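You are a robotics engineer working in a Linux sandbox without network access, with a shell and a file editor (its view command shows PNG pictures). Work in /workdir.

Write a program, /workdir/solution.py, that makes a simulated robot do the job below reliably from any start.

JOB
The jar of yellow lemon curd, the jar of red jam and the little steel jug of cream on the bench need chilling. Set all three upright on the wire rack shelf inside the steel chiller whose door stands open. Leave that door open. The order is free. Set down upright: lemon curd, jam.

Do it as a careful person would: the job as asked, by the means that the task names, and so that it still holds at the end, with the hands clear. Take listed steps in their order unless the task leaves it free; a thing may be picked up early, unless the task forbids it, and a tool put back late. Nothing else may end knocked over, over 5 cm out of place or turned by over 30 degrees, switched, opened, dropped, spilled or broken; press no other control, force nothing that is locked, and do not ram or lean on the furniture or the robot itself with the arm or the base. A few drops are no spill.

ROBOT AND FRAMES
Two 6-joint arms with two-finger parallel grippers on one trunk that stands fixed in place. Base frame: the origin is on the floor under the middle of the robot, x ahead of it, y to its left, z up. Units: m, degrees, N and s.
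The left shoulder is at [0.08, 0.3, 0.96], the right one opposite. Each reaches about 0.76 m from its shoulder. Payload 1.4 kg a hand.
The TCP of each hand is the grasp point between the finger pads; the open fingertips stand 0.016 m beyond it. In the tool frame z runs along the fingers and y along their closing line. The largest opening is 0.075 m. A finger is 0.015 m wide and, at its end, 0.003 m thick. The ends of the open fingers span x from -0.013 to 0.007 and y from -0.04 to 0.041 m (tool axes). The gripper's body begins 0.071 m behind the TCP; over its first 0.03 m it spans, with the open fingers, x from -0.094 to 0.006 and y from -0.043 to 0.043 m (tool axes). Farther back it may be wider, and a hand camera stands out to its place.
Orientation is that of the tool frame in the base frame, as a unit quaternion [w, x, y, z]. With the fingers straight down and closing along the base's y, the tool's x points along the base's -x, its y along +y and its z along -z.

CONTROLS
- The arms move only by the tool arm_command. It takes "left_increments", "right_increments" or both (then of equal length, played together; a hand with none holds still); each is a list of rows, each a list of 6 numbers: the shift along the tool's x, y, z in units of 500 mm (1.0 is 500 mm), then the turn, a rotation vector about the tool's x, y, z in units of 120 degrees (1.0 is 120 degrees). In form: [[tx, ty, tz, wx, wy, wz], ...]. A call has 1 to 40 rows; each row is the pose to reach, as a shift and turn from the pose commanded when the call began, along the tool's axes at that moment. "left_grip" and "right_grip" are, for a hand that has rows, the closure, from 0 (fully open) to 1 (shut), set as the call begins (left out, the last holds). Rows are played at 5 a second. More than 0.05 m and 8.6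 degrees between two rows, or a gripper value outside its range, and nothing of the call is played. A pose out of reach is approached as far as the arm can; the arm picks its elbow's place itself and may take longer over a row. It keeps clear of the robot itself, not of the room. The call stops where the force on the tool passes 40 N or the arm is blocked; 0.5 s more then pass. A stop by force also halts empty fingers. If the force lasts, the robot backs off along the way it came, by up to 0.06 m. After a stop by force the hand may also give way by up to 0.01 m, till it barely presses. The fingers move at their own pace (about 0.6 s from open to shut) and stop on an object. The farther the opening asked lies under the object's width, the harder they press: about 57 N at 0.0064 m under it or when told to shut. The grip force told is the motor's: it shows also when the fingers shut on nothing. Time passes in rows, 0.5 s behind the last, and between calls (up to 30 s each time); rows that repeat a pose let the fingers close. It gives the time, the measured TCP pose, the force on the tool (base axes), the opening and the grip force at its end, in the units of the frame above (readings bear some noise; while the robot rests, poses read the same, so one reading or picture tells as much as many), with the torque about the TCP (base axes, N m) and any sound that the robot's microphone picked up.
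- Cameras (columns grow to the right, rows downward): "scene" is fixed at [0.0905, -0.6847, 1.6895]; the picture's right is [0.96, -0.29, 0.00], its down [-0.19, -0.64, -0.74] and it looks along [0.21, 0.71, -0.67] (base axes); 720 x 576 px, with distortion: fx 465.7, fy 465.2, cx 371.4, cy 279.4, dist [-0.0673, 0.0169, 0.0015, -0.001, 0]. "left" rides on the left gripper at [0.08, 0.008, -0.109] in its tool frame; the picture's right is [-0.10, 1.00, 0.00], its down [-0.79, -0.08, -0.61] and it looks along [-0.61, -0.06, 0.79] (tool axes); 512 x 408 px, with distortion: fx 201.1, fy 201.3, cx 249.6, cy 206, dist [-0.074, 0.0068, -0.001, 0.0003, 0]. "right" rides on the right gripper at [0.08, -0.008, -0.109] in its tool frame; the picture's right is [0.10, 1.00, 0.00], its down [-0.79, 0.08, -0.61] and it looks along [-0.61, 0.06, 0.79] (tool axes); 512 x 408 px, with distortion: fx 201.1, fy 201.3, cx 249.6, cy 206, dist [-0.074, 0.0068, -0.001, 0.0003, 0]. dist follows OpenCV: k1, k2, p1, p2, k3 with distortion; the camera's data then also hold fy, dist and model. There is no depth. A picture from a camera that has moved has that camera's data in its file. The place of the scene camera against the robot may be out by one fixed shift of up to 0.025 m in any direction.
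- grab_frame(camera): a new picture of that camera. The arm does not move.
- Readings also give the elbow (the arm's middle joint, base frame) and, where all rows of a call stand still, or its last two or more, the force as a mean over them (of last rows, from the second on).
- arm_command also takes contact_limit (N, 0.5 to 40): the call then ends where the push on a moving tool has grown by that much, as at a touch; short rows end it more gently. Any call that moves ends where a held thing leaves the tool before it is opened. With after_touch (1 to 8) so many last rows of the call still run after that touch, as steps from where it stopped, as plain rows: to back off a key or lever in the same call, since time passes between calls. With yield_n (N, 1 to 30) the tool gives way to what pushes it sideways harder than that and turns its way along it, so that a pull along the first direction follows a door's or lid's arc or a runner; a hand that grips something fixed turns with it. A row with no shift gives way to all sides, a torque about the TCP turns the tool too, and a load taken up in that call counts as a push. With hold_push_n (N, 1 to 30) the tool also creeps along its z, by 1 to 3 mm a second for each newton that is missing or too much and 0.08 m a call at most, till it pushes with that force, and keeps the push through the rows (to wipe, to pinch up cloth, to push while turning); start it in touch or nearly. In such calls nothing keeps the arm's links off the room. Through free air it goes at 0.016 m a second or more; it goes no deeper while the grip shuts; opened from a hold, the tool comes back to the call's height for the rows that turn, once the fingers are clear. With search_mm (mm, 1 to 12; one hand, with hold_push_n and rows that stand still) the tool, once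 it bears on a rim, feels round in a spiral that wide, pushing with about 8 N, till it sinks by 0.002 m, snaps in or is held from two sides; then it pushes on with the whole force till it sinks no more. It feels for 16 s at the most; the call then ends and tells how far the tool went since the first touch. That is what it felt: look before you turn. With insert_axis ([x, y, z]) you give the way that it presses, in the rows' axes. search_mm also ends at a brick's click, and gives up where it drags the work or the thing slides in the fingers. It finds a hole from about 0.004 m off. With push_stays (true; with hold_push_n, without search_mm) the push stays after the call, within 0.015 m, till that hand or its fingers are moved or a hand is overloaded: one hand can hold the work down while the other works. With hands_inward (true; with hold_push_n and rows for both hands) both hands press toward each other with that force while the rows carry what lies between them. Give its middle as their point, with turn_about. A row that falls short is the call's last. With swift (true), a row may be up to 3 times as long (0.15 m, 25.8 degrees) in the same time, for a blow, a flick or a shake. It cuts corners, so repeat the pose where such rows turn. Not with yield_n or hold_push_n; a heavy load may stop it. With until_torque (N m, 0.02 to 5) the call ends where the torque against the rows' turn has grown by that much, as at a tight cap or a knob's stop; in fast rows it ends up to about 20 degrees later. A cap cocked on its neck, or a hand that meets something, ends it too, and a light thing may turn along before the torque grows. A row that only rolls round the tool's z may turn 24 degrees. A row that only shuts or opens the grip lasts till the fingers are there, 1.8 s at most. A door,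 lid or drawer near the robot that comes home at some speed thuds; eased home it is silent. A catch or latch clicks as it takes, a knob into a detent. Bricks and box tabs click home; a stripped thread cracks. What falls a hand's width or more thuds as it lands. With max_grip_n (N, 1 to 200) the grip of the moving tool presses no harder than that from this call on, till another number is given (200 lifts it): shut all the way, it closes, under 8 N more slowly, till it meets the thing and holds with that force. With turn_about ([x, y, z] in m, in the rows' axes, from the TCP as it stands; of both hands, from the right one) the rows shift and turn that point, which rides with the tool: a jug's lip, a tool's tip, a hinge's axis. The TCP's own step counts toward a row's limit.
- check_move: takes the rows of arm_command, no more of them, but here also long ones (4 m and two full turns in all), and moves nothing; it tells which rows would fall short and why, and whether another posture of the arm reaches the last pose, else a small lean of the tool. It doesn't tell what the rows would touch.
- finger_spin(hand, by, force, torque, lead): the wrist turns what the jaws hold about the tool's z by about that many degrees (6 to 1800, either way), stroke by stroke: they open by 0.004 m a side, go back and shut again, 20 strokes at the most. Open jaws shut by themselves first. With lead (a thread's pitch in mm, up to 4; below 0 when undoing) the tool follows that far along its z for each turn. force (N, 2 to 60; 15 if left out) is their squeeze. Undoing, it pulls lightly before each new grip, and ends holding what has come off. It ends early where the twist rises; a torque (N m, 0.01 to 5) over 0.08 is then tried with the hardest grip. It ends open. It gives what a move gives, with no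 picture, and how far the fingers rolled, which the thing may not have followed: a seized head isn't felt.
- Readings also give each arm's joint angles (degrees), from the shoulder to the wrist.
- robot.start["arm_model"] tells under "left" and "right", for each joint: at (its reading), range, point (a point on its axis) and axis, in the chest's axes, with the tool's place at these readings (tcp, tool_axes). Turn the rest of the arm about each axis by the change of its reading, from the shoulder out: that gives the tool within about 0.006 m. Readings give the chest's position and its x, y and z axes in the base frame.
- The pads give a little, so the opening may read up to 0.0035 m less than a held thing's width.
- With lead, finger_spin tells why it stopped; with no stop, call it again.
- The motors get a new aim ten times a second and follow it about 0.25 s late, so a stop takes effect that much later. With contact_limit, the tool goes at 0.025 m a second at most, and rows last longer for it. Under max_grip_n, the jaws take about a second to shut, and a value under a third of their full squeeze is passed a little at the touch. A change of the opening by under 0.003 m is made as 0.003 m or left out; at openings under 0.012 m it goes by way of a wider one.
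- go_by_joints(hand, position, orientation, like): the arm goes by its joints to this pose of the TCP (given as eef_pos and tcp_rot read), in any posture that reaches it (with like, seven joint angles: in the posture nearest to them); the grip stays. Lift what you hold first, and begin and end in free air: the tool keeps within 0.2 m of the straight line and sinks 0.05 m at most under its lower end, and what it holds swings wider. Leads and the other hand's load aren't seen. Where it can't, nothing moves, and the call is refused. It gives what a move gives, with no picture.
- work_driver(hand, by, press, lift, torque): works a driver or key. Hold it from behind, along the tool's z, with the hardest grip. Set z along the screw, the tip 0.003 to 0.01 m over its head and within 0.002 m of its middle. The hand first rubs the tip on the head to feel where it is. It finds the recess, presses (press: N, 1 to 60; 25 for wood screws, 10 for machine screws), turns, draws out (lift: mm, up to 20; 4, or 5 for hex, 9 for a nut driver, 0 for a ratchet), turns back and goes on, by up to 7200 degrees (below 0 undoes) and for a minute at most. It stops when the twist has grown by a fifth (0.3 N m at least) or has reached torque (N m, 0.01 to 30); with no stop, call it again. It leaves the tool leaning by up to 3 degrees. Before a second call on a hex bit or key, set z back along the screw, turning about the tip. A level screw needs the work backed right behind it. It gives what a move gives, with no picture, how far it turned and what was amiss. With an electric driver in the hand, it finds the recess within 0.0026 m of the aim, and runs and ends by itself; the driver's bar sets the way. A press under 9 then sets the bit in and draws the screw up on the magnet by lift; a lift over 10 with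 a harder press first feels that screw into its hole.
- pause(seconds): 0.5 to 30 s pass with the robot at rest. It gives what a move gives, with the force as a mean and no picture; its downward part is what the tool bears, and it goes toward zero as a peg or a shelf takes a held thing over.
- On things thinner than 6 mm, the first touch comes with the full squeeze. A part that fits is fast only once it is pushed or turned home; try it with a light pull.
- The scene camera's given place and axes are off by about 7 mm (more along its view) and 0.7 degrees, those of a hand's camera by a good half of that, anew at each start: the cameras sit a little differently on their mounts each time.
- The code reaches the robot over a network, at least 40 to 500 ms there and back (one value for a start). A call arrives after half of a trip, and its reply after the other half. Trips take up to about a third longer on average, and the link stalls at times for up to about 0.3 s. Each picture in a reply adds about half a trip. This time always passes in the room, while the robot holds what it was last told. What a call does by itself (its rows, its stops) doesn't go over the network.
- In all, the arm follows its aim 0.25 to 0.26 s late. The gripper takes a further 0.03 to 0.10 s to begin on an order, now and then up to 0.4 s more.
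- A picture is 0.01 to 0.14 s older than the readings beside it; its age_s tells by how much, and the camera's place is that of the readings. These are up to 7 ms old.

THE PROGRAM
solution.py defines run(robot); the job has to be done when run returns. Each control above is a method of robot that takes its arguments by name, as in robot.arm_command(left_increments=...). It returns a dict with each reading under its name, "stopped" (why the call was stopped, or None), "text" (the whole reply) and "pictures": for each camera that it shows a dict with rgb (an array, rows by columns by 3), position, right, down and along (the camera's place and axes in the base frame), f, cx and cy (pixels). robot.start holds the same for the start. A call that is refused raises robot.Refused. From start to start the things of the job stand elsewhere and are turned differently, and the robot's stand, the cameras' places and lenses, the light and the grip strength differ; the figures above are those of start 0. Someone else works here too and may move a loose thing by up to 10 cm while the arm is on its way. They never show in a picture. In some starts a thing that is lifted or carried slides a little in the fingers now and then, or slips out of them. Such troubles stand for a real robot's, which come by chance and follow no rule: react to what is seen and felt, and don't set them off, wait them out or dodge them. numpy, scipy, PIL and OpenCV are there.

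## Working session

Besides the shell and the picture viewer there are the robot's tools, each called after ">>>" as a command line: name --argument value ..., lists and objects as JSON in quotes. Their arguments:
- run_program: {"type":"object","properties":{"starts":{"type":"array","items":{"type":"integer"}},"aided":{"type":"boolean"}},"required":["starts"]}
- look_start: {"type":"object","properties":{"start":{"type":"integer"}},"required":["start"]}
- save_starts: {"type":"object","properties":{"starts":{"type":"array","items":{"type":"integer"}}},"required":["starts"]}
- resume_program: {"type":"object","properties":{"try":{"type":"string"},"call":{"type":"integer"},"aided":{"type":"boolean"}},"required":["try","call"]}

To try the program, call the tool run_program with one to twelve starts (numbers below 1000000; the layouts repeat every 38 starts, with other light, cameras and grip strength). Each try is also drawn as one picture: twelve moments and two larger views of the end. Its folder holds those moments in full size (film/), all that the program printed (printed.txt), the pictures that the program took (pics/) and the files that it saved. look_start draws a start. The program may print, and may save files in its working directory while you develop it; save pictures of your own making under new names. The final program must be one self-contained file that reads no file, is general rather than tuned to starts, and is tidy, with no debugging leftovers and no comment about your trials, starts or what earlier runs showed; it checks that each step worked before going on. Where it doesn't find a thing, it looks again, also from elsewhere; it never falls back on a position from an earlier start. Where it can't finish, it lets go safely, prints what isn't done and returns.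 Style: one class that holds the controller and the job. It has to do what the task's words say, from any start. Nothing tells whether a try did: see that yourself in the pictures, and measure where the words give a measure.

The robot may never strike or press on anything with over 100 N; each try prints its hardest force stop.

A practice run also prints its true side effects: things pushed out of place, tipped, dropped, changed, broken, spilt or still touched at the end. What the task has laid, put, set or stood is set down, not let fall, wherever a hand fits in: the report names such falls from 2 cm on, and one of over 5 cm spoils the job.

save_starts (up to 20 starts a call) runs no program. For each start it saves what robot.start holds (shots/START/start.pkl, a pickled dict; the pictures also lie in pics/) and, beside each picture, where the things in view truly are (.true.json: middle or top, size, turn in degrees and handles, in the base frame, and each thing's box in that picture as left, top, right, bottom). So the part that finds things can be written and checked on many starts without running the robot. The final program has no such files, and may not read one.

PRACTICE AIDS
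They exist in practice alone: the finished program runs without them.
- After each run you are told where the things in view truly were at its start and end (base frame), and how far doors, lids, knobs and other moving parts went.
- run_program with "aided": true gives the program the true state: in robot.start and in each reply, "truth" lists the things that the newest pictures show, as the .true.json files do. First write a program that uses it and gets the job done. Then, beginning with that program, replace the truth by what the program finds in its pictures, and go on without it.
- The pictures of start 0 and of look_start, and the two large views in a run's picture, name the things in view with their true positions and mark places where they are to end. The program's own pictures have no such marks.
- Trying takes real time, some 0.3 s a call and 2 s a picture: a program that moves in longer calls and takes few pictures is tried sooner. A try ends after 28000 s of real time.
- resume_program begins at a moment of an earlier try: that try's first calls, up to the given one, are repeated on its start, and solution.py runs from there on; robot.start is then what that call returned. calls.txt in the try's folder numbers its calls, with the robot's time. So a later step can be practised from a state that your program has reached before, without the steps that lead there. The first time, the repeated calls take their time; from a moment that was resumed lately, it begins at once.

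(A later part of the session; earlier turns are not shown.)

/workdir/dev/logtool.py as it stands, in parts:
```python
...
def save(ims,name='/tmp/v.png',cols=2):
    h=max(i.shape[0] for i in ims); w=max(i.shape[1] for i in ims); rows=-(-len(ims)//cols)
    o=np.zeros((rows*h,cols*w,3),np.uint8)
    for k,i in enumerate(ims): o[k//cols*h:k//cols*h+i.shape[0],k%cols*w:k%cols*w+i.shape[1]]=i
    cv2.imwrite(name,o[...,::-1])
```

```bash
cd /workdir && sed -n 420,820p solution.py
```

```text
def add_features(view):
    """Adds to the view its edges by direction, sharp and widened, and its maps of colours."""
    y, x = np.mgrid[-5:6, -5:6]
    answers = []
    for angle in np.arange(BINS) * np.pi / BINS:
        along, across = x * np.cos(angle) + y * np.sin(angle), y * np.cos(angle) - x * np.sin(angle)
        kernel = across * np.exp(-0.5 * (across / 0.8) ** 2 - 0.5 * (along / 1.8) ** 2)
        slopes = cv2.filter2D(view.shade, -1, 2 * kernel / np.abs(kernel).sum())
        answers.append(np.sqrt((slopes ** 2).mean(2)))
    answers = np.array(answers)
    answers = np.maximum(answers - 1.3 * np.roll(answers, BINS // 2, 0) - 0.012, 0)
    view.sharp = np.sqrt(answers / (answers + 0.25))
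    wide = [cv2.GaussianBlur(cv2.dilate(layer, np.ones((3, 3))), (0, 0), 0.8) for layer in answers / (answers + 0.05)]
    view.wide = np.array([layer - cv2.blur(layer, (21, 21)) for layer in wide])
    red, green, blue = view.shade.transpose(2, 0, 1)
    ruddy, warm = red - green, green - blue
    ruddy, warm = ruddy - np.median(ruddy), warm - np.median(warm)
    view.gold = ramp(warm, 0.15, 0.4) * ramp(ruddy, 0.0, 0.08) * ramp(ruddy, 0.55, 0.4)
    view.red = ramp(ruddy, 0.25, 0.5) * ramp(warm, 0.3, 0.1)
    view.green = ramp(ruddy, -0.25, -0.5)
    view.yellow = ramp(warm, 0.3, 0.6) * ramp(ruddy, 0.2, 0.1)
    return view


def edge_answer(view, layers, points, tangents, order=0):
    """How strongly the picture shows edges of these directions at these points."""
    pixels = project(view, points)
    heading = project(view, points + 1e-3 * tangents) - pixels
    bins = np.rint(np.arctan2(heading[..., 1], heading[..., 0]) / np.pi * BINS) % BINS
    return map_coordinates(layers, [bins, pixels[..., 1], pixels[..., 0]], order=order) * lookup(view.free, pixels)


def switch_guesses(view, switch, area, pixel):
    """Where the view may stand in the room if this spot of colour is the switch, the likeliest first."""
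    edges, way, guesses = EDGES[EDGES[:, 6] == STEP], ray(view, pixel), []
    for distance in (switch[2] + np.arange(-0.03, 0.031, 0.01) - view.position[2]) / way[2]:
        if distance > 0.1 and 1e-4 < area * (distance / view.focal[0]) ** 2 < 1.2e-3:
            guesses += [placed_at(view, switch - spin @ (distance * way), spin @ view.axes)
                        for spin in turn("z", np.arange(-90, 90, 2.0)[:, None])]
    in_front = [guess for guess in guesses if guess.position[0] < 0.15]
    return sorted(in_front, key=lambda guess: -edge_answer(guess, view.wide, edges[:, :3], edges[:, 3:6]).sum())


def find_chiller(picture, rng):
    """The axes and origin of the room in the base frame and the picture's view in the room, or None."""
    position, axes = camera_pose(picture)
    view, fits = add_features(make_view(picture, position, axes)), []
    for colour, switch in SWITCHES.items():
        _, _, stats, centres = cv2.connectedComponentsWithStats((getattr(view, colour) > 0.9).astype(np.uint8))
        for area, pixel in zip(stats[1:, 4], centres[1:]):
            for guess in switch_guesses(view, switch, area, pixel)[:2]:
                change, match, count = register(guess, switch, np.array([0.015] * 3 + [0.012, 0.012, 0.025]), rng)
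                if match > 0.39:
                    fits.append((match * count, moved(guess, change, switch)))
    if not fits:
        return None
    view = max(fits, key=lambda pair: pair[0])[1]
    spin = axes @ view.axes.T
    room = turn("z", np.degrees(np.arctan2(spin[1, 0] - spin[0, 1], spin[0, 0] + spin[1, 1])))
    return room, (position - room @ view.position) * [1, 1, 0], view


def around(view, feet, radius, height, angle):
    """Points on upright circles about the feet, at angles from the side that faces the camera."""
    to_camera = view.position - feet
    angle = np.arctan2(to_camera[:, 1], to_camera[:, 0])[:, None] + angle
    outward = np.stack([np.cos(angle), np.sin(angle), 0 * angle], -1)
    return feet[:, None] + np.reshape(radius, (-1, 1)) * outward + np.reshape(height, (-1, 1)) * UP, outward


def outline(view, shape, feet):
    """Points and directions of the edges that an upright thing shows if it stands at these feet."""
    distance = np.linalg.norm((view.position - feet)[:, :2], axis=1, keepdims=True)
    points, tangents = [], []
    for r0, z0, r1, z1, count in shape.walls:
        radius = np.linspace(r0, r1, count)
        for side in (-1, 1):
            grazing = side * np.arccos(np.minimum(radius / distance, 1))
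            wall, outward = around(view, feet, radius, np.linspace(z0, z1, count), grazing)
            points.append(wall)
            tangents.append(UP + outward * (r1 - r0) / (z1 - z0))
    for radius, height, is_top, count in shape.rims:
        angle = np.linspace(-1.25, 1.25, count)
        if is_top and view.position[2] > feet[:, 2].mean() + height + 0.01:
            angle = np.r_[angle, angle + np.pi]
        rim, outward = around(view, feet, radius, height, angle)
        points.append(rim)
        tangents.append(np.cross(UP, outward))
    return np.concatenate(points, 1), np.concatenate(tangents, 1)


def likeness(view, name, feet):
    """For each foot, how much the view speaks for the named thing standing there (or, below 0, against it)."""
    shape = SHAPES[name]
    points, tangents = outline(view, shape, feet)
    seen = np.repeat(in_sight(view, points[:, ::2]), 2, 1)
    score = (edge_answer(view, view.wide, points, tangents) * seen).mean(1)
    height, angle = lattice(np.linspace(0.01, 0.055, 5), np.linspace(-0.9, 0.9, 5)).reshape(-1, 2).T
    body, outward = around(view, feet, shape.radius - 0.003, height, angle)
    if shape is JUG:  # bright steel shows upright streaks, and nothing across them
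        upright = edge_answer(view, view.sharp, body, UP).mean(1)
        across = edge_answer(view, view.sharp, body, np.cross(UP, outward)).mean(1)
        return score + (0.45 * upright - 0.3 * across - 0.22) * seen.mean(1)
    lid = around(view, feet, 0.0325, 0.103 + height / 6, angle)[0]
    filling = view.red if name == "jam" else np.maximum(view.yellow, view.green)
    colour = np.sqrt(lookup(view.gold, project(view, lid)).mean(1) * lookup(filling, project(view, body)).mean(1))
    return score + (0.6 * colour - 0.36) * seen.mean(1)


def search(views, name, level, low, high):
    """The feet on this level, between two values of y, where the thing has room, and what the views say of each."""
    depths = np.arange(-0.12, 0.1, 0.003) if level == BENCH else np.arange(0.025, 0.2, 0.003)
    feet = lattice(depths, np.arange(low, high, 0.003), [level])[:, :, 0]
    roomy = box_distance(feet + 0.045 * UP, FURNITURE) > SHAPES[name].radius - 0.01
    parts, total = np.array_split(feet[roomy], roomy.sum() // 3000 + 1), 0
    for view in views:
        score = np.full(roomy.shape, -1.0)
        score[roomy] = np.concatenate([likeness(view, name, part) for part in parts])
        total = total + 0.4 * score + 0.6 * maximum_filter(score, 5)
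    return feet[roomy], total[roomy]


def sharpen(view, shape, foot, reach, lowest=0.0):
    """The foot near this one whose outline, from the lowest height on, lies best on the view's edges."""
    toward = (foot - view.position) * [1, 1, 0] / np.linalg.norm((foot - view.position)[:2])
    axes = np.array([toward, np.cross(UP, toward), UP]) * np.reshape(reach, (3, 1))
    best = np.zeros(3)
    for layers, size in ((view.wide, 1.0), (view.sharp, 0.35), (view.sharp, 0.1)):
        steps = best + lattice(*[np.linspace(-size, size, 11)] * 3).reshape(-1, 3)
        points, tangents = outline(view, shape, foot + steps @ axes)
        middle = points[len(points) // 2]
        used = in_sight(view, middle) & (middle[:, 2] > foot[2] + best @ axes[:, 2] + lowest - 1e-3)
        score = edge_answer(view, layers, points[:, used], tangents[:, used], 1).sum(1) / max(used.sum(), 25)
        best = steps[np.argmax(score - 0.03 * (steps ** 2).sum(1))]
    return foot + best @ axes


def handle_votes(view, foot):
    """For each of HANDLE_TURNS, how much the view speaks for the jug's handle pointing that way."""
    outward = turn("z", HANDLE_TURNS[:, None])[:, None, :, 0]
    bends = foot + HANDLE[:, :1] * outward + HANDLE[:, 1:] * UP
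    tangents = np.repeat(np.diff(bends, axis=1), 2, 1)
    points = np.repeat(bends[:, :-1], 2, 1) + np.tile([[0.25], [0.75]], (len(HANDLE) - 1, 1)) * tangents
    to_camera = (view.position - points) / np.linalg.norm(view.position - points, axis=-1, keepdims=True)
    sight = points + np.arange(0, 0.08, 0.008)[:, None, None, None] * to_camera
    behind = post_distance(sight, [(*foot[:2], 0.025, foot[2] + JUG.height)]).min(0) < 0
    answer = edge_answer(view, view.wide, points, tangents * 100) - 0.1
    return (answer * (in_sight(view, points) & ~behind)).mean(1)


def hide(view, shape, foot):
    """Masks a thing in the view."""
    ring = around(view, foot[None], 1.0, 0.0, np.arange(12) * np.pi / 6)[1][0]
    levels = [(radius, z) for r0, z0, r1, z1, _ in shape.walls for radius, z in ((r0, z0), (r1, z1))]
    mask(view, np.concatenate([foot + radius * ring + z * UP for radius, z in levels + [(shape.radius, 0)]]), 1)


class ChillerJob:
    """The controller of both arms, and the job. A step that has not worked raises a RuntimeError."""

    def __init__(self, robot):
        self.robot, self.state = robot, robot.start
        self.rng = np.random.default_rng(0)
        self.axes, self.origin = np.eye(3), np.zeros(3)
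        self.aim = {hand: self.reading(hand) for hand in SIDE}
        self.bias = {hand: (np.zeros(3), np.eye(3)) for hand in SIDE}
        self.things = [SimpleNamespace(name=name, shape=shape, foot=None, handle=0.0, votes=0.0, on_rack=False,
                                       brought=False, seen=False, tries=0) for name, shape in SHAPES.items()]
        self.mount, self.rest = {hand: self.calibrate(hand) for hand in SIDE}, {}
        self.scene = self.clear_to = self.held = self.way_out = None
        self.busy, self.hold, self.knocks, self.finished = "left", BY_LID, 0, False

    # Where the hands are.

    def reading(self, hand):
        """The tool's place and axes in the base frame, as the motors tell them."""
        axes = Rotation.from_quat(np.roll(self.state[hand + "_tcp_rot"], -1)).as_matrix()
        return np.array(self.state[hand + "_eef_pos"]), axes

    def tool(self, hand):
        """The tool's place and axes in the room, put right by what its camera last saw."""
        (position, axes), (shift, twist) = self.reading(hand), self.bias[hand]
        return (position - self.origin) @ self.axes + shift, self.axes.T @ axes @ twist

    def pose(self, hand):
        position, axes = self.tool(hand)
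        return np.r_[position, Rotation.from_matrix(axes @ LEVEL_TOOL.T).as_euler("ZXY", degrees=True)[[0, 2, 1]]]

    def as_read(self, hand, poses):
        """What the readings are when the tool truly has these poses."""
        shift, twist = self.bias[hand]
        return (poses[..., :3] - shift) @ self.axes.T + self.origin, self.axes @ tool_axes(poses) @ twist.T

    def opening(self, hand):
        return self.state[hand + "_gripper_width"]

    # Room to move.

    def body(self, hand, poses, load=None, opening=FULL_OPENING):
        """The arm's slack to its limits, and balls in the room that cover arm, hand and load."""
        slack, centres, radii = arm_posture(hand, *self.as_read(hand, poses))
        balls = hand_balls(hand, self.hold.width if load else opening)
        parts = [(centres - self.origin) @ self.axes + self.bias[hand][0],
                 poses[:, None, :3] + balls[:, :3] @ tool_axes(poses).transpose(0, 2, 1)]
        radii = np.r_[radii, balls[:, 3]]
        if load:
            balls = load_balls(load.shape)
            parts.append(foot_under(self.hold, poses)[:, None] + balls[:, :3])
            radii = np.r_[radii, balls[:, 3]]
        return slack, np.concatenate(parts, 1), radii

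    def obstacles(self, without=None, wary=False):
        """Boxes and posts to keep off. The bench counts as laden where it isn't known to be clear, or all over."""
        laden = [[[BENCH_EDGE, -2.0, BENCH], [0.0, 0.2, 1.02]]] if wary or self.clear_to is None else []
        if self.clear_to is not None:
            laden += [[[BENCH_EDGE, -2.0, BENCH], [0.0, self.clear_to, 0.937]],
                      [[BENCH_EDGE, -2.0, BENCH], [0.1, self.clear_to - 0.25, 1.04]]]
        posts = [(*thing.foot[:2], 0.042, thing.foot[2] + thing.shape.height)
                 for thing in self.things if thing.foot is not None and thing is not without]
        return np.concatenate([FURNITURE, laden]), posts

    def gaps(self, hand, poses, obstacles, load=None, opening=FULL_OPENING):
        """For each pose, the room left to the joints, the arm, the camera, the gripper and the load."""
        slack, centres, radii = self.body(hand, poses.reshape(-1, 6), load, opening)
        in_base = centres @ self.axes.T + self.origin
        gap = np.minimum(box_distance(centres, obstacles[0]), post_distance(centres, obstacles[1]))
        gap = np.minimum(gap, post_distance(in_base, MAST))
        gap[:, 3:] = np.minimum(gap[:, 3:], box_distance(in_base[:, 3:], PLATE))
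        gap[:, 8:] = np.minimum(gap[:, 8:], post_distance(in_base[:, 8:], SHOULDERS))
        other = OTHER[hand]  # if it is at work, it will be parked before this arm moves
        _, theirs, sizes = self.body(other, (self.rest[other] if other == self.busy else self.pose(other))[None])
        for centre, size in zip(theirs[0, ::3], sizes[::3]):
            gap[:, ::2] = np.minimum(gap[:, ::2], np.linalg.norm(centres[:, ::2] - centre, axis=-1) - size - 0.03)
        parts = np.minimum.reduceat(gap - radii, [0, 12, 16, 46] if load else [0, 12, 16], axis=1)
        return np.c_[slack, parts].reshape(*poses.shape[:-1], -1)

    def lane_risk(self, hand, hold, poses, obstacles, lane):
        """A cost for each pose that grows steeply as its lane of (back, up) steps runs out of room."""
        steps = [backed_off(poses, back) + up * RISE for back, up in lane]
        gaps = np.min([self.gaps(hand, step, obstacles, opening=hold.opening) for step in steps], 0)
        return (np.maximum(1 - gaps / 0.035, 0) ** 4).sum(-1) + UNSAFE * (gaps.min(-1) < 0)

    def route(self, hand, goal, wary=False):
        """Poses that lead to the goal with room to spare. A load stays upright, low and over the bench."""
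        ends, obstacles = np.array([self.pose(hand), goal]), self.obstacles(self.held, wary)
        margin, freedom, low, high = 0.045, np.array([1, 1, 1, 300, 300, 0]), -np.inf, np.inf
        plain = np.linspace(*ends, 5)[None, 1:-1]
        if self.held:
            margin, freedom = 0.03, np.array([0.6, 1, 1, 300, 0, 0])
            low, high = ends.min(0) - [0.02, 0.05, 0, 0, 0, 0], ends.max(0) + [0.08, 0.05, 0, 0, 0, 0]
            low[3], high[3], high[2] = -80, 80, max(high[2], low[2] + 0.15)
            plain = np.linspace(*ends, 4)[None, 1:]
            plain[..., 2] = low[2]
        wanted = np.minimum(self.gaps(hand, ends, obstacles, self.held).min(0), 0.025)

        def judge(vias, count):
            """The cost of each route, and the room that it leaves at the least."""
            nodes = np.insert(vias, [0, vias.shape[1]], ends, axis=1)
            share = np.linspace(0, 1, count)[:, None]
            poses = nodes[:, :-1, None] * (1 - share) + nodes[:, 1:, None] * share
            gaps = self.gaps(hand, poses, obstacles, self.held)
            toll = 1 + 30 * tightness(gaps, margin)
            if self.held:
                toll += 200 * (poses[..., 2] - low[2]).clip(0, 0.04) + 600 * (MID_BENCH - poses[..., 0]).clip(0)
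            cost = (path_length(np.diff(nodes, axis=1)) * toll.mean(-1)).sum(1)
            return cost + 150 * (wanted - gaps).max((1, 2, 3)).clip(0), gaps.min((1, 2))

        found = plain
        for reach in (0.1, 0.15, 0.2, 0.1, 0.15, 0.25):
            best = plain
            for spread in reach * np.repeat([1, 0.7, 0.5, 0.3, 0.2, 0.1], 3):
                noise = self.rng.normal(size=(40, 3, 6)) * self.rng.random((40, 3, 1)) ** 2
                noise += self.rng.normal(size=(40, 1, 6)) * self.rng.random((40, 3, 6)) ** 2
                vias = np.r_[best, np.clip(best + spread * freedom * noise, low, high)]
                best = vias[[np.argmin(judge(vias, 7)[0])]]
            found = np.r_[found, best]
            cost, least = judge(found, 20)
            if all(least[np.argmin(cost)] > wanted - 0.004):
                break
        if all(least[np.argmin(cost)] > np.minimum(wanted - 0.004, 0.006)):
            return [*found[np.argmin(cost)], goal]
        if wary:
            return self.route(hand, goal)
        raise RuntimeError(f"there is no free way for the {hand} arm")

    # Moving.

    def lead(self, hand):
        """How far the command lies ahead of the reading, in the tool's axes: the soft joints sag and stick."""
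        (position, axes), (aim, aim_axes) = self.reading(hand), self.aim[hand]
        return (aim - position) @ axes, axes.T @ aim_axes

    def play_rows(self, hand, positions, axes):
        aim, aim_axes = self.aim[hand]
        turns = Rotation.from_matrix(aim_axes.T @ axes).as_rotvec(degrees=True)
        nodes = np.r_[np.zeros((1, 6)), np.c_[(positions - aim) @ aim_axes, turns]]
        rows = subdivide(nodes, 0.035) / ([0.5] * 3 + [120] * 3)
        return self.robot.arm_command(**{hand + "_increments": rows.tolist()})

    def step_by_joints(self, hand, positions, axes):
        """A short step with a jar: its weight bends the wrist so far that rows would end as blocked."""
        orientation = np.roll(Rotation.from_matrix(axes[-1]).as_quat(), 1)
        try:
            return self.robot.go_by_joints(hand=hand, position=positions[-1].tolist(), orientation=orientation.tolist(),
                                           like=list(self.state[hand + "_joint angles"]))
        except self.robot.Refused:
            return self.play_rows(hand, positions, axes)

    def command(self, hand, poses, lead):
        """Goes through these poses in one call, each with the given lead. Gives False if the arm fell short."""
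        positions, axes = ahead(self.as_read(hand, poses), lead)
        play = self.step_by_joints if self.held and self.hold is BY_LID else self.play_rows
        self.state = play(hand, positions, axes)
        reached = not self.state["stopped"] and "out of reach" not in self.state["text"]
        self.aim[hand] = (positions[-1], axes[-1]) if reached else ahead(self.reading(hand), lead)
        return reached

    def send(self, hand, poses, lead):
        """Commands the poses, and checks that the load is still held and that the arm has met nothing."""
        start = self.pose(hand)
        reached, stopped = self.command(hand, poses, lead), self.state["stopped"]
        if self.held and (abs(self.opening(hand) - self.hold.width) > 0.012 or "left the tool" in str(stopped)):
            thing, self.held = self.held, None
            if stopped:
                self.aim[hand] = self.reading(hand)
            raise RuntimeError(f"the {thing.name} slipped out of the fingers")
        if stopped:
            self.knocks += 1
            self.command(hand, start[None], lead)
            raise RuntimeError(f"the {hand} arm was {stopped}")
        if not reached and path_length(self.pose(hand) - poses[-1]) > 0.03:
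            raise RuntimeError(f"the {hand} arm can't go any farther this way")

    def follow(self, hand, nodes, step=0.025, rows=5):
        """Goes through the nodes, and after every few rows takes out the error that the readings show."""
        last = self.pose(hand)
        path = subdivide([last, *nodes], step)
        for part in np.array_split(path, -(-len(path) // rows)):
            fading = np.linspace(1, 0, len(part) + 1)[1:, None]
            self.send(hand, part + (self.pose(hand) - last) * fading, self.lead(hand))
            last = part[-1]
            if np.linalg.norm(self.lead(hand)[0]) > (0.11 if self.held else 0.045):
                raise RuntimeError(f"something is in the way of the {hand} arm")

    def settle(self, hand, goal, tolerance=0.003, tries=6):
        """Corrects until the tool is at the goal; along the fingers' closing line it is twice as strict."""
        for _ in range(tries):
            error = self.pose(hand) - goal
            sideways = error[:3] @ tool_axes(goal)[:, 1]
            if max(np.abs(error[:3]).max(), 2 * abs(sideways), np.abs(error[3:]).max() / 400) < tolerance:
                return
            self.follow(hand, [goal], 0.01, 3)

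    def creep(self, hand, goal):
        self.follow(hand, [goal], 0.006, 3)
        self.settle(hand, goal)

    def travel(self, hand, goal, wary=False):
        self.follow(hand, self.route(hand, goal, wary), 0.012 if self.held else 0.025, 4)
        self.settle(hand, goal, 0.008)

    def step_clear(self, hand):
        """Makes the small move that gives the empty hand and its arm the most room."""
        steps = self.rng.uniform([-0.08, -0.04, -0.03, -15, -25, 0], [0.03, 0.04, 0.06, 15, 5, 0], (800, 6))
        poses = self.pose(hand) + np.linspace(0.15, 1, 5)[:, None, None] * steps
        cost = tightness(self.gaps(hand, poses, self.obstacles(wary=True)), 0.035) ** 2
        self.follow(hand, [poses[-1, np.argmin(cost.mean(0) + 0.1 * path_length(steps))]], 0.012, 3)

    def park(self, hand):
        self.travel(hand, self.rest[hand], wary=True)

    def set_fingers(self, hand, opening):
        order = {hand + "_increments": [[0.0] * 6] * 5, hand + "_grip": 1 - opening / FULL_OPENING}
        self.state = self.robot.arm_command(max_grip_n=self.hold.squeeze, **order)
        if self.state["stopped"]:
            self.aim[hand] = self.reading(hand)

    # Looking.

    def calibrate(self, hand):
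        """Where the camera truly sits on the hand, found from the open fingers in its first picture."""
        picture = self.state["pictures"][hand]
        (position, axes), (tcp, tool) = camera_pose(picture), self.reading(hand)
        view = make_view(picture, (position - tcp) @ tool, tool.T @ axes)
        change, match, _ = register(view, np.zeros(3), np.full(6, 0.003), self.rng, FINGER_EDGES)
        return view.position + change[:3] * (match > 0.2), view.axes

    def picture(self, camera):
        return self.robot.grab_frame(camera=camera)["pictures"][camera]

    def mask_arm(self, view, hand):
        _, centres, radii = self.body(hand, self.pose(hand)[None])
        mask_balls(view, centres[0], radii)

    def look(self, hand, spread=(0.005, 0.02)):
        """A view of the hand's camera, fitted to the furniture; the fit also corrects the hand's pose."""
        tool = tcp, axes = self.tool(hand)
        view = make_view(self.picture(hand), *ahead(tool, self.mount[hand]))
        mask_own_hand(view, tcp, axes, self.opening(hand))
        self.mask_arm(view, OTHER[hand])
        bare = placed_at(view, view.position, view.axes)
```

```bash
cd /workdir && sed -n 820,1233p solution.py
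```

```text
        bare = placed_at(view, view.position, view.axes)
        for thing in self.things:
            if thing.foot is not None:
                hide(bare, thing.shape, foot_under(self.hold, self.pose(hand)) if thing is self.held else thing.foot)
        change, match, count = register(bare, tcp, np.repeat(spread, 3), self.rng)
        if match < 0.5:  # the play in the wrist may have gone over to its other side
            wide = register(bare, tcp, np.repeat((0.01, 0.045), 3), self.rng)
            change, match, count = wide if wide[1] > match + 0.04 else (change, match, count)
        view.fitted = match > (0.3 if count > 60 else 0.45)
        if view.fitted:
            shift, twist = self.bias[hand]
            self.bias[hand] = shift + change[:3], twist @ Rotation.from_rotvec(change[3:] @ axes).as_matrix()
            view = moved(view, change, tcp)
        return add_features(view)

    def look_from_above(self):
        view = make_view(self.picture("scene"), self.scene.position, self.scene.axes)
        for hand in SIDE:
            self.mask_arm(view, hand)
        view.fitted = True
        return add_features(view)

    def find_room(self):
        """Finds the chiller. Should an arm hide it, both hands are drawn in a little and it is looked for again."""
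        found = find_chiller(self.picture("scene"), self.rng)
        if found is None:
            for hand in SIDE:
                self.follow(hand, [self.pose(hand) - [0.01, 0, 0, 0, 12, 0]], 0.015)
            raise RuntimeError("the chiller is not in sight")
        self.axes, self.origin, self.scene = found

    def locate(self, views, thing):
        """Looks for the thing about its last place, or else everywhere. A thing that is hidden keeps its place."""
        if thing.foot is not None:
            level = RACK if thing.on_rack else BENCH
            feet, scores = search(views, thing.name, level, thing.foot[1] - 0.13, thing.foot[1] + 0.13)
            near = np.linalg.norm((feet - thing.foot)[:, :2], axis=1) < 0.015
            here = scores[near].max(initial=-1)
            if here > max(scores.max() - 0.08, 0.06):
                thing.foot, thing.seen = feet[near][np.argmax(scores[near])], True
                return
            if here > -0.05 and scores.max() < SURE:
                return
        found = [search(views, thing.name, BENCH, -0.8, 0.2)]
        if thing.brought:
            found.append(search(views, thing.name, RACK, -0.2, 0.2))
        feet, scores = map(np.concatenate, zip(*found))
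        thing.seen, thing.votes = scores.max() > SURE, 0.0
        if thing.seen:
            thing.foot = feet[np.argmax(scores)]
            thing.on_rack = thing.foot[2] == RACK
        elif not thing.on_rack:  # a place on the rack stays taken
            thing.foot = None

    def survey(self, spread=(0.005, 0.02)):
        """Finds all things anew with all three cameras."""
        views = [view for view in [self.look(hand, spread) for hand in SIDE] if view.fitted]
        if not views:
            raise RuntimeError("the hands' cameras don't see the furniture where the scene camera does")
        views.append(self.look_from_above())
        for thing in self.things:
            self.locate(views, thing)
            if thing.foot is None:
                continue
            if not thing.on_rack:
                self.clear_to = min(thing.foot[1] - 0.05, self.clear_to or 0.0)
            for view in views:
                if thing.shape is JAR:
                    hide(view, JAR, thing.foot)
                else:
                    self.find_handle(view, thing, sharpen(view, JUG, thing.foot, JUG.doubt))

    def find_handle(self, view, thing, foot):
        thing.votes = thing.votes + handle_votes(view, foot)
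        thing.handle = HANDLE_TURNS[np.argmax(thing.votes)]

    def look_closely(self, hand, thing):
        """Measures the place of the thing in front of the hand. Gives False if it doesn't stand there any more."""
        view = self.look(hand, (0.002, 0.008))
        feet, scores = search([view], thing.name, BENCH, thing.foot[1] - 0.11, thing.foot[1] + 0.11)
        here = scores[np.linalg.norm((feet - thing.foot)[:, :2], axis=1) < 0.013].max(initial=-1)
        if here < max(scores.max() - 0.08, -0.05):
            return False
        thing.foot = sharpen(view, thing.shape, thing.foot, thing.shape.doubt)
        if thing.shape is JUG:
            self.find_handle(view, thing, thing.foot)
        return True

    def measure_sag(self, hand):
        """How much lower the held thing hangs than it would if it had been taken perfectly and hadn't slid."""
        view, shape, grip = self.look(hand), self.held.shape, self.held.grip
        view = placed_at(view, *ahead((grip[:3] + UP, tool_axes(grip)), self.mount[hand]))
        foot = foot_under(self.hold, grip) + UP
        return foot[2] - sharpen(view, shape, foot - 0.004 * UP, (0.006, 0.002, 0.012), shape.steady_from)[2]

    def choose_rest(self, hand):
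        """A pose near the shoulder, with room all round, from which the camera overlooks the bench."""
        shoulder = (np.array([0.06, 0.3 * SIDE[hand], 0.0]) - self.origin) @ self.axes
        facing = np.degrees(np.arctan2(-0.25 - shoulder[1], -0.05 - shoulder[0]))
        spans = np.arange(-60, 61, 6.0), np.arange(0.18, 0.37, 0.03), [1.08, 1.11, 1.14, 1.17]
        swing, reach, height = lattice(*spans).reshape(-1, 3).T
        way = np.radians(swing)
        places = np.stack([shoulder[0] + reach * np.cos(way), shoulder[1] + reach * np.sin(way), height], -1)
        poses = make_poses(places, np.degrees(np.arctan2(-0.25 - places[:, 1], 0.25 - places[:, 0])), 38.0)
        room = np.minimum(self.gaps(hand, poses, self.obstacles()).min(-1), 0.05)
        return poses[np.argmax(room - 0.05 * reach - 0.05 * height - 2e-4 * np.abs(swing - 0.3 * facing))]

    def choose_outlook(self, hand, point, heading):
        """The least risky pose, clear of all that may stand on the bench, in which the fingers point at this spot."""
        spans = [0.1, 0.13, 0.16, 0.2], [-30, -15, 0, 15, 30], [5, 15, 25, 35, 45, 60]
        distance, swing, pitch = lattice(*spans).reshape(-1, 3).T
        poses = make_poses(point, heading + swing, pitch)
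        poses[:, :3] -= distance[:, None] * tool_axes(poses)[:, :, 2]
        risk = tightness(self.gaps(hand, poses, self.obstacles(wary=True)), 0.035)
        risk += distance + np.abs(swing) / 300 + np.abs(pitch - 28) / 300
        return risk.min(), poses[np.argmin(risk)]

    def look_around(self):
        """Looks from close by at the rack and along the bench, a stretch at a time, until no thing is missing."""
        spots = [(0.0, thing.foot[1] / 2, RACK + 0.1) for thing in self.things if thing.on_rack and not thing.seen]
        for spot in np.array(spots + [(-0.05, y, BENCH + 0.06) for y in (-0.25, 0.0, -0.5, 0.12, -0.7)]):
            if all(thing.seen for thing in self.things):
                break
            outlooks = {hand: self.choose_outlook(hand, spot, self.rest[hand][3]) for hand in SIDE}
            hand = min(SIDE, key=lambda hand: outlooks[hand][0])
            if outlooks[hand][0] < 0.8:
                self.employ(hand)
                self.travel(hand, outlooks[hand][1], wary=True)
                self.survey()

    # Planning.

    def bench_options(self, hand, thing, hold, feet, pitches):
        """Grips on the thing, were it at these feet, by foot, heading and pitch, and their risks."""
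        poses = grip_poses(hold, feet[:, None, None], HEADINGS[:, None], np.array(pitches, float))
        risks = self.lane_risk(hand, hold, poses, self.obstacles(thing), BENCH_LANE)
        return poses, risks + (HEADINGS[:, None] / 400) ** 2

    def best_grip(self, hand, thing, hold, pitches):
        poses, risk = self.bench_options(hand, thing, hold, thing.foot[None], pitches)
        risk += handle_risk(hold, thing.handle - HEADINGS[:, None])
        best = np.unravel_index(np.argmin(risk), risk.shape)
        return risk[best] + 0.05 * (hand != self.busy), poses[best]

    def best_entry(self, hand, hold, slot, slots):
        """The least risky pose for setting a thing in this slot, even with jars in all the others."""
        posts = [(*other[:2], 0.042, RACK + JAR.height) for other in slots if other is not slot]
        poses = grip_poses(hold, slot, np.arange(-48.0, 49.0, 3.0), hold.rack_pitch)
        risk = self.lane_risk(hand, hold, poses, (FURNITURE, posts), RACK_LANE) + (poses[:, 3] / 150) ** 2
        return risk.min(), poses[np.argmin(risk)]

    def relays(self, thing, entries):
        """Ways to set the thing elsewhere on the bench, from where a hand can take it to its slot."""
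        feet = lattice([-0.08, -0.06], np.arange(0.08, self.clear_to + 0.05, -0.04), [BENCH]).reshape(-1, 3)
        feet = feet[post_distance(feet + 0.05 * UP, self.obstacles(thing)[1]) > 0.06]
        if len(feet) == 0:
            return
        hold = thing.shape.hold
        onward = np.min([self.bench_options(hand, thing, hold, feet, hold.pitches[:2])[1].min(-1) + entries[hand][0]
                         for hand in SIDE], 0)
        onward += 0.2 * np.abs(feet - thing.foot)[:, 1:2]
        for hand in SIDE:
            poses, risks = self.bench_options(hand, thing, hold, feet, hold.pitches)
            for index, pitch in enumerate(hold.pitches):
                risk, grip = self.best_grip(hand, thing, hold, [pitch])
                spin = HEADINGS[:, None] - grip[3]
                total = risk + risks[:, :, index, None] + onward[:, None, :] + (spin / 500) ** 2
                total += handle_risk(hold, thing.handle + spin - HEADINGS)
                foot, heading, _ = np.unravel_index(np.argmin(total), total.shape)
                yield SimpleNamespace(thing=thing, risk=total.min() + 0.25, hand=hand, hold=hold, grip=grip,
                                      target=poses[foot, heading, index])

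    def draws(self, thing, entries):
        """Ways to draw the thing a stroke toward the bench's edge, if it stands far back and nothing is in the way."""
        hold, end = thing.shape.draw, thing.foot + [-STROKE, 0, 0.03]
        if end[0] > MID_BENCH + 0.01 and post_distance(end, self.obstacles(thing)[1]) > thing.shape.radius:
            for hand in SIDE:
                poses, risks = self.bench_options(hand, thing, hold, thing.foot[None], hold.pitches)
                risks += 0.6 + min(entry[0] for entry in entries.values()) + UNSAFE * (np.abs(poses[..., 3]) > 20)
                grip = poses.reshape(-1, 6)[np.argmin(risks)]
                yield SimpleNamespace(thing=thing, risk=risks.min(), hand=hand, hold=hold, grip=grip, target=None)

    def share_rack(self):
        """The places on the rack that are taken, and as many free ones as are still needed."""
        taken = [thing.foot for thing in self.things if thing.on_rack]
        free = []
        for y in sorted(np.arange(-0.15, 0.151, 0.005), key=lambda y: np.abs(y - SLOT_SIDES).min()):
            slot = np.array([SLOT_DEPTH, y, RACK])
            if len(taken + free) < len(self.things) and all(np.linalg.norm(slot - foot) > 0.1 for foot in taken + free):
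                free.append(slot)
        return taken, free

    def plan(self, first=None):
        """Shares the free slots out among the waiting things, and gives the move for the first, or else the easiest."""
        things, (taken, slots) = self.waiting(), self.share_rack()
        if not slots:
            raise RuntimeError("there is no room left on the rack")
        moves = {}
        for thing in things:
            hold = thing.shape.hold
            grips = {hand: self.best_grip(hand, thing, hold, hold.pitches[:2]) for hand in SIDE}
            for index, slot in enumerate(slots):
                entries = {hand: self.best_entry(hand, hold, slot, slots + taken) for hand in SIDE}
                hand = min(SIDE, key=lambda hand: grips[hand][0] + entries[hand][0])
                moves[thing.name, index] = SimpleNamespace(
                    thing=thing, risk=grips[hand][0] + entries[hand][0], hand=hand, hold=hold, grip=grips[hand][1],
                    target=entries[hand][1], entries=entries, least=min(entry[0] for entry in entries.values()))

        def effort(share):
            return sum(min(move.risk, move.least + 0.45) + 0.05 * abs(move.target[1] - move.grip[1]) for move in share)

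        def turn_of(move):
            low, high = sorted([move.grip[1], move.target[1]])
            in_the_way = sum(low < thing.foot[1] < high for thing in things if thing is not move.thing)
            crowding = self.lane_risk(move.hand, move.hold, move.target[None], self.obstacles(move.thing), RACK_LANE)[0]
            return move.thing is not first, move.risk - move.least + crowding + 0.1 * (in_the_way + move.thing.tries)

        orders = permutations(range(len(slots)), min(len(slots), len(things)))
        shares = [[moves[thing.name, index] for thing, index in zip(things, order)] for order in orders]
        move = min(min(shares, key=effort), key=turn_of)
        if move.risk > move.least + 0.3:
            others = *self.relays(move.thing, move.entries), *self.draws(move.thing, move.entries)
            move = min([move, *others], key=lambda move: move.risk)
        return move

    # The job.

    def employ(self, hand):
        """Gets the other arm out of the way."""
        if self.busy == OTHER[hand]:
            self.park(self.busy)
        self.busy = hand

    def approach(self, hand, thing, grip):
        """Slides the fingers round the thing, or over it, looking before each step, and gives the grip anew."""
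        hold, start = self.hold, backed_off(grip, 0.085) + max(self.hold.hover, 0.01) * RISE
        self.travel(hand, start)
        self.set_fingers(hand, hold.opening)
        for distance in (0.058, 0.036, hold.short):
            if not self.look_closely(hand, thing):
                raise RuntimeError(f"the {thing.name} is no longer where it was")
            if handle_risk(hold, thing.handle - grip[3]) > 1.5:
                raise RuntimeError("the jug's handle is in the way")
            grip, self.way_out = grip_poses(hold, thing.foot, grip[3], grip[4]), start
            self.creep(hand, backed_off(grip, distance - hold.short) + hold.hover * RISE)
        return grip

    def draw_out(self, hand, thing, grip):
        """Presses the shut fingers on the thing's top and draws it straight back, by so little that it can't swerve."""
        grip, hold = self.approach(hand, thing, grip), self.hold
        end, lead = grip - STROKE * np.r_[turn("z", grip[3])[:, 0], 0, 0, 0], self.lead(hand)
        above, pressed = hold.hover * RISE, hold.press * np.array([0, 0, -1, 0, 150, 0])  # the wrist gives way, too
        self.way_out = backed_off(end, 0.06) + above
        path, behind = subdivide([grip + above, grip + pressed, end + pressed, end + above], 0.005), np.zeros(6)
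        for part in np.array_split(path, len(path) // 2):
            self.send(hand, part + behind, lead)
            behind[:2] = np.clip(behind + part[-1] - self.pose(hand), -0.03, 0.03)[:2]
        thing.foot, thing.seen, thing.votes = foot_under(hold, end), False, 0.0
        self.withdraw(hand)

    def pick(self, hand, thing, grip):
        """Takes the thing, lifts it just clear, and brings it away from the cabinets and the bench's edge."""
        grip, hold = self.approach(hand, thing, grip), self.hold
        thing.free_lead = self.lead(hand)
        self.set_fingers(hand, 0.0)
        if hold is BY_LID and self.opening(hand) > hold.width + 0.002:  # on the shoulder, under the lid
            grip = grip + (self.opening(hand) - hold.width + 0.004) * RISE
            self.set_fingers(hand, hold.opening)
            self.creep(hand, grip)
            self.set_fingers(hand, 0.0)
        if abs(self.opening(hand) - hold.width) > hold.slack:
            raise RuntimeError(f"the fingers did not close properly on the {thing.name}")
        self.held, self.way_out, thing.grip = thing, None, grip
        self.settle(hand, grip + 0.015 * RISE, 0.005, 10)
        inward = np.clip(thing.foot[0], -0.1, -0.05) - thing.foot[0]
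        self.follow(hand, [grip + [inward, 0, 0.025, 0, 0, 0]], 0.007, 3)

    def put(self, hand, target):
        """Carries the held thing to the target, sets it down there and draws the hand back."""
        thing, on_rack = self.held, target[2] > RACK
        front = backed_off(target, 0.135 / np.cos(np.radians(target[3]))) if on_rack else target + 0.02 * RISE
        self.travel(hand, front + 0.016 * RISE)
        sag = np.clip(self.measure_sag(hand), -0.004, 0.02)
        clear = min(sag + 0.014, 0.026) * RISE
        self.settle(hand, front + clear)
        self.way_out = front + clear if on_rack else backed_off(target, 0.085) + 0.01 * RISE
        thing.brought |= on_rack
        self.creep(hand, target + clear)
        thing.foot, thing.on_rack, thing.seen, thing.votes = foot_under(self.hold, target), on_rack, False, 0.0
        thing.handle += target[3] - thing.grip[3]
        self.set_down(hand, target + sag * RISE)
        self.withdraw(hand)

    def set_down(self, hand, target):
        """Lowers the held thing, hands its weight over to what it stands on, and opens the fingers."""
        below = target - 0.004 * RISE
        self.follow(hand, [below], 0.004, 2)
        loaded, free = self.lead(hand), self.held.free_lead
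        unbend = Rotation.from_matrix(loaded[1].T @ free[1]).as_rotvec()
        for share in (0.33, 0.67, 1.0):
            twist = loaded[1] @ Rotation.from_rotvec(share * unbend).as_matrix()
            self.send(hand, below[None], (loaded[0] + share * (free[0] - loaded[0]), twist))
        self.held = None
        self.send(hand, np.r_[below[:2], self.pose(hand)[2], below[3:]][None], free)
        self.set_fingers(hand, self.hold.opening)

    def withdraw(self, hand):
        """Draws the hand straight back, out of the chiller or off the thing that stands between its fingers."""
        if self.way_out is not None:
            pose = self.pose(hand) * [1, 1, 1, 1, 1, 0]
            distance = min(np.linalg.norm((pose - self.way_out)[:3]), 0.045)
            self.follow(hand, [backed_off(pose, distance) + 0.004 * RISE], 0.005, 2)
            self.follow(hand, [self.way_out], 0.012, 2)
            self.way_out = None
        if not self.held and self.opening(hand) < FULL_OPENING - 0.003:
            self.set_fingers(hand, FULL_OPENING)

    def recover(self):
        """After a step that failed: puts back what is held, frees the hand, and looks at everything again."""
        hand = self.busy
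        if not self.held:
            self.set_fingers(hand, self.hold.opening)
            self.send(hand, self.pose(hand)[None], (np.zeros(3), np.eye(3)))
        self.withdraw(hand)
        if self.held:
            self.put(hand, self.held.grip)
        self.step_clear(hand)
        self.survey()

    def shift(self):
        """Has a close look at the thing that is next and, if the plan still holds then, moves it."""
        move = self.plan()
        thing, hand, planned = move.thing, move.hand, move.thing.foot
        thing.tries += 1
        self.employ(hand)
        outlook = self.choose_outlook(hand, thing.foot + 0.6 * thing.shape.height * UP, move.grip[3])[1]
        self.travel(hand, outlook, wary=True)
        self.survey()
        if not self.waiting() or thing.foot is None or np.linalg.norm(thing.foot - planned) > 0.04:
            return
        move = self.plan(thing)
        if move.risk > UNSAFE:
            move.thing.tries += 3
            raise RuntimeError(f"the fingers have no room to take the {move.thing.name}")
        if move.hand == hand and move.thing is thing:
            self.hold = move.hold
            if move.hold is thing.shape.draw:
                self.draw_out(hand, thing, move.grip)
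            else:
                self.pick(hand, thing, move.grip)
                self.put(hand, move.target)
            self.survey()
            if not thing.seen:
                raise RuntimeError(f"the {thing.name} is not seen where it was set down")

    def waiting(self):
        on_bench = [thing for thing in self.things if thing.foot is not None and not thing.on_rack]
        return [thing for thing in on_bench if thing.tries < MOST_TRIES]

    def get_ready(self):
        self.find_room()
        for hand in SIDE:
            self.rest[hand] = self.choose_rest(hand)
            self.step_clear(hand)
            self.park(hand)
        self.survey((0.01, 0.045))

    def advance(self):
        """Moves one more thing or, if none is left on the bench, gets the hands clear and checks the whole."""
        self.look_around()
        if self.waiting():
            self.shift()
        else:
            self.park(self.busy)
            self.survey()
            self.finished = not self.waiting()

    def let_go(self):
        """Sets a thing that is still held down where it is, and gets the hand clear."""
        hand, pose = self.busy, self.pose(self.busy)
        if self.held:
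            pose[2] = (RACK if pose[2] > RACK and pose[0] > 0.03 else BENCH) + self.hold.height
            self.way_out, self.held.seen = backed_off(pose, 0.085) + 0.01 * RISE, False
            self.set_down(hand, pose)
        self.set_fingers(hand, self.hold.opening)
        self.withdraw(hand)
        if self.knocks < MOST_KNOCKS:
            self.park(hand)

    def attempt(self, step, times=1):
        """Whether the step has worked within so many tries."""
        for _ in range(times):
            try:
                step()
                return True
            except (RuntimeError, self.robot.Refused) as trouble:
                print(f"Trouble: {trouble}.")
        return False

    def work(self):
        if self.attempt(self.get_ready, 4):
            for _ in range(MOST_ROUNDS):
                going = self.attempt(self.advance) or self.attempt(self.recover, 3)
                if self.finished or not going or self.knocks >= MOST_KNOCKS:
                    break
            if not self.finished:
                self.attempt(self.let_go, 3)
        for thing in self.things:
            if not (thing.on_rack and thing.seen):
                print(f"Not done: the {thing.name} has not been seen to stand on the rack.")


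def run(robot):
    ChillerJob(robot).work()
```

```bash
cd /workdir && python - <<'E'
import glob
from PIL import Image, ImageDraw
W,H=500,400
m=Image.new('RGB',(4*W,3*H))
for i,s in enumerate(range(1037,1049)):
    f=sorted(glob.glob(f'runs/075_start{s}/film/*.png'))[-1]
    im=Image.open(f).convert('RGB').resize((W,H),Image.LANCZOS)
    ImageDraw.Draw(im).text((5,5),str(s),fill=(255,255,0))
    m.paste(im,((i%4)*W,(i//4)*H))
m.save('/tmp/ends_075.png')
import numpy as np
# end places from the run's report; (chiller front middle x, y, turn)
R={1037:((.58,.34,0),[(.659,.209),(.652,.339),(.66,.467)]),1038:((.58,.44,0),[(.651,.318),(.652,.442),(.651,.567)]),
1039:((.43,.19,0),[(.509,.066),(.511,.313),(.511,.185)]),1040:((.58,.34,0),[(.664,.204),(.659,.342),(.648,.469)]),
1041:((.53,.19,0),[(.593,.193),(.609,.316),(.602,.065)]),1042:((.58,.44,0),[(.665,.435),(.648,.568),(.648,.319)]),
1043:((.48,.44,0),[(.561,.436),(.558,.316),(.556,.569)]),1044:((.53,.29,0),[(.612,.284),(.605,.416),(.602,.164)]),
1045:((.58,.34,0),[(.645,.344),(.659,.464),(.653,.21)]),1046:((.53,.19,0),[(.596,.315),(.602,.19),(.608,.064)]),
1047:((.219-.17*.7071,.841-.17*.7071,45),[(.161,.783),(.061,.866),(.249,.686)]),1048:((.53,.19,0),[(.6,.062),(.601,.191),(.607,.318)])}
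for s,((x,y,t),P) in R.items():
    c,n=np.cos(np.radians(t)),np.sin(np.radians(t))
    L=(np.array(P)-[x,y])@np.array([[c,-n],[n,c]])
    r=np.array([.027,.038,.038])
    print(s,'behind front wire mm',((L[:,0]-r-.014)*1000).round(),'off side wall mm',((.22-abs(L[:,1])-r)*1000).round())
E
cmp solution.py runs/075_start1048/solution.py && echo same
```

```text
1037 behind front wire mm [38. 20. 28.] off side wall mm [ 62. 181.  55.]
1038 behind front wire mm [30. 20. 19.] off side wall mm [ 71. 180.  55.]
1039 behind front wire mm [38. 29. 29.] off side wall mm [ 69.  59. 177.]
1040 behind front wire mm [43. 27. 16.] off side wall mm [ 57. 180.  53.]
1041 behind front wire mm [22. 27. 20.] off side wall mm [190.  56.  57.]
1042 behind front wire mm [44. 16. 16.] off side wall mm [188.  54.  61.]
1043 behind front wire mm [40. 26. 24.] off side wall mm [189.  58.  53.]
1044 behind front wire mm [41. 23. 20.] off side wall mm [187.  56.  56.]
1045 behind front wire mm [24. 27. 21.] off side wall mm [189.  58.  52.]
1046 behind front wire mm [25. 20. 26.] off side wall mm [ 68. 182.  56.]
1047 behind front wire mm [47. 24. 30.] off side wall mm [193.  53.  51.]
1048 behind front wire mm [29. 19. 25.] off side wall mm [ 65. 181.  54.]
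same
```

View /tmp/ends_075.png

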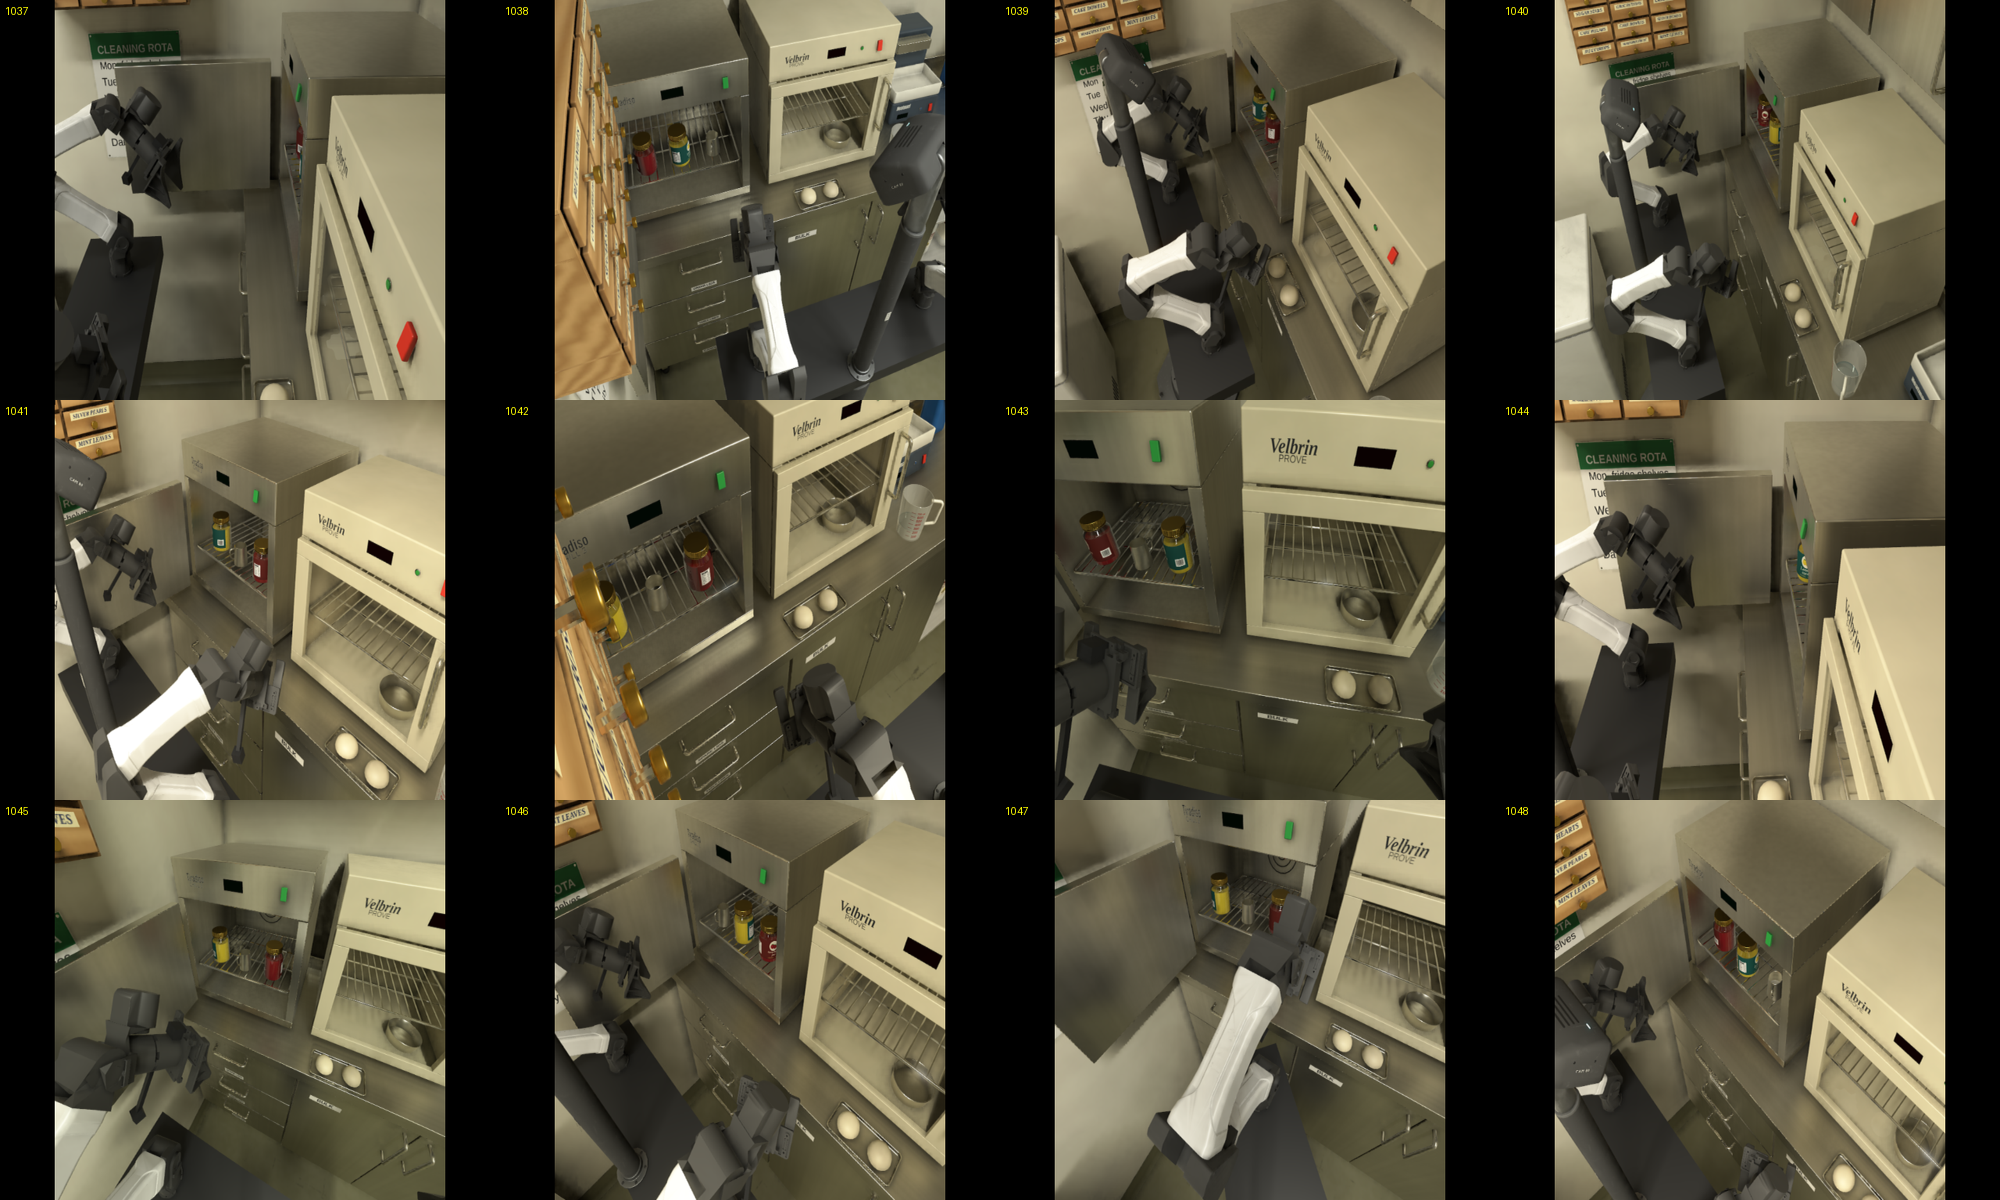

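>>> run_program --starts '[34]'

```text
start 34: the simulator could not run this start; take another
```

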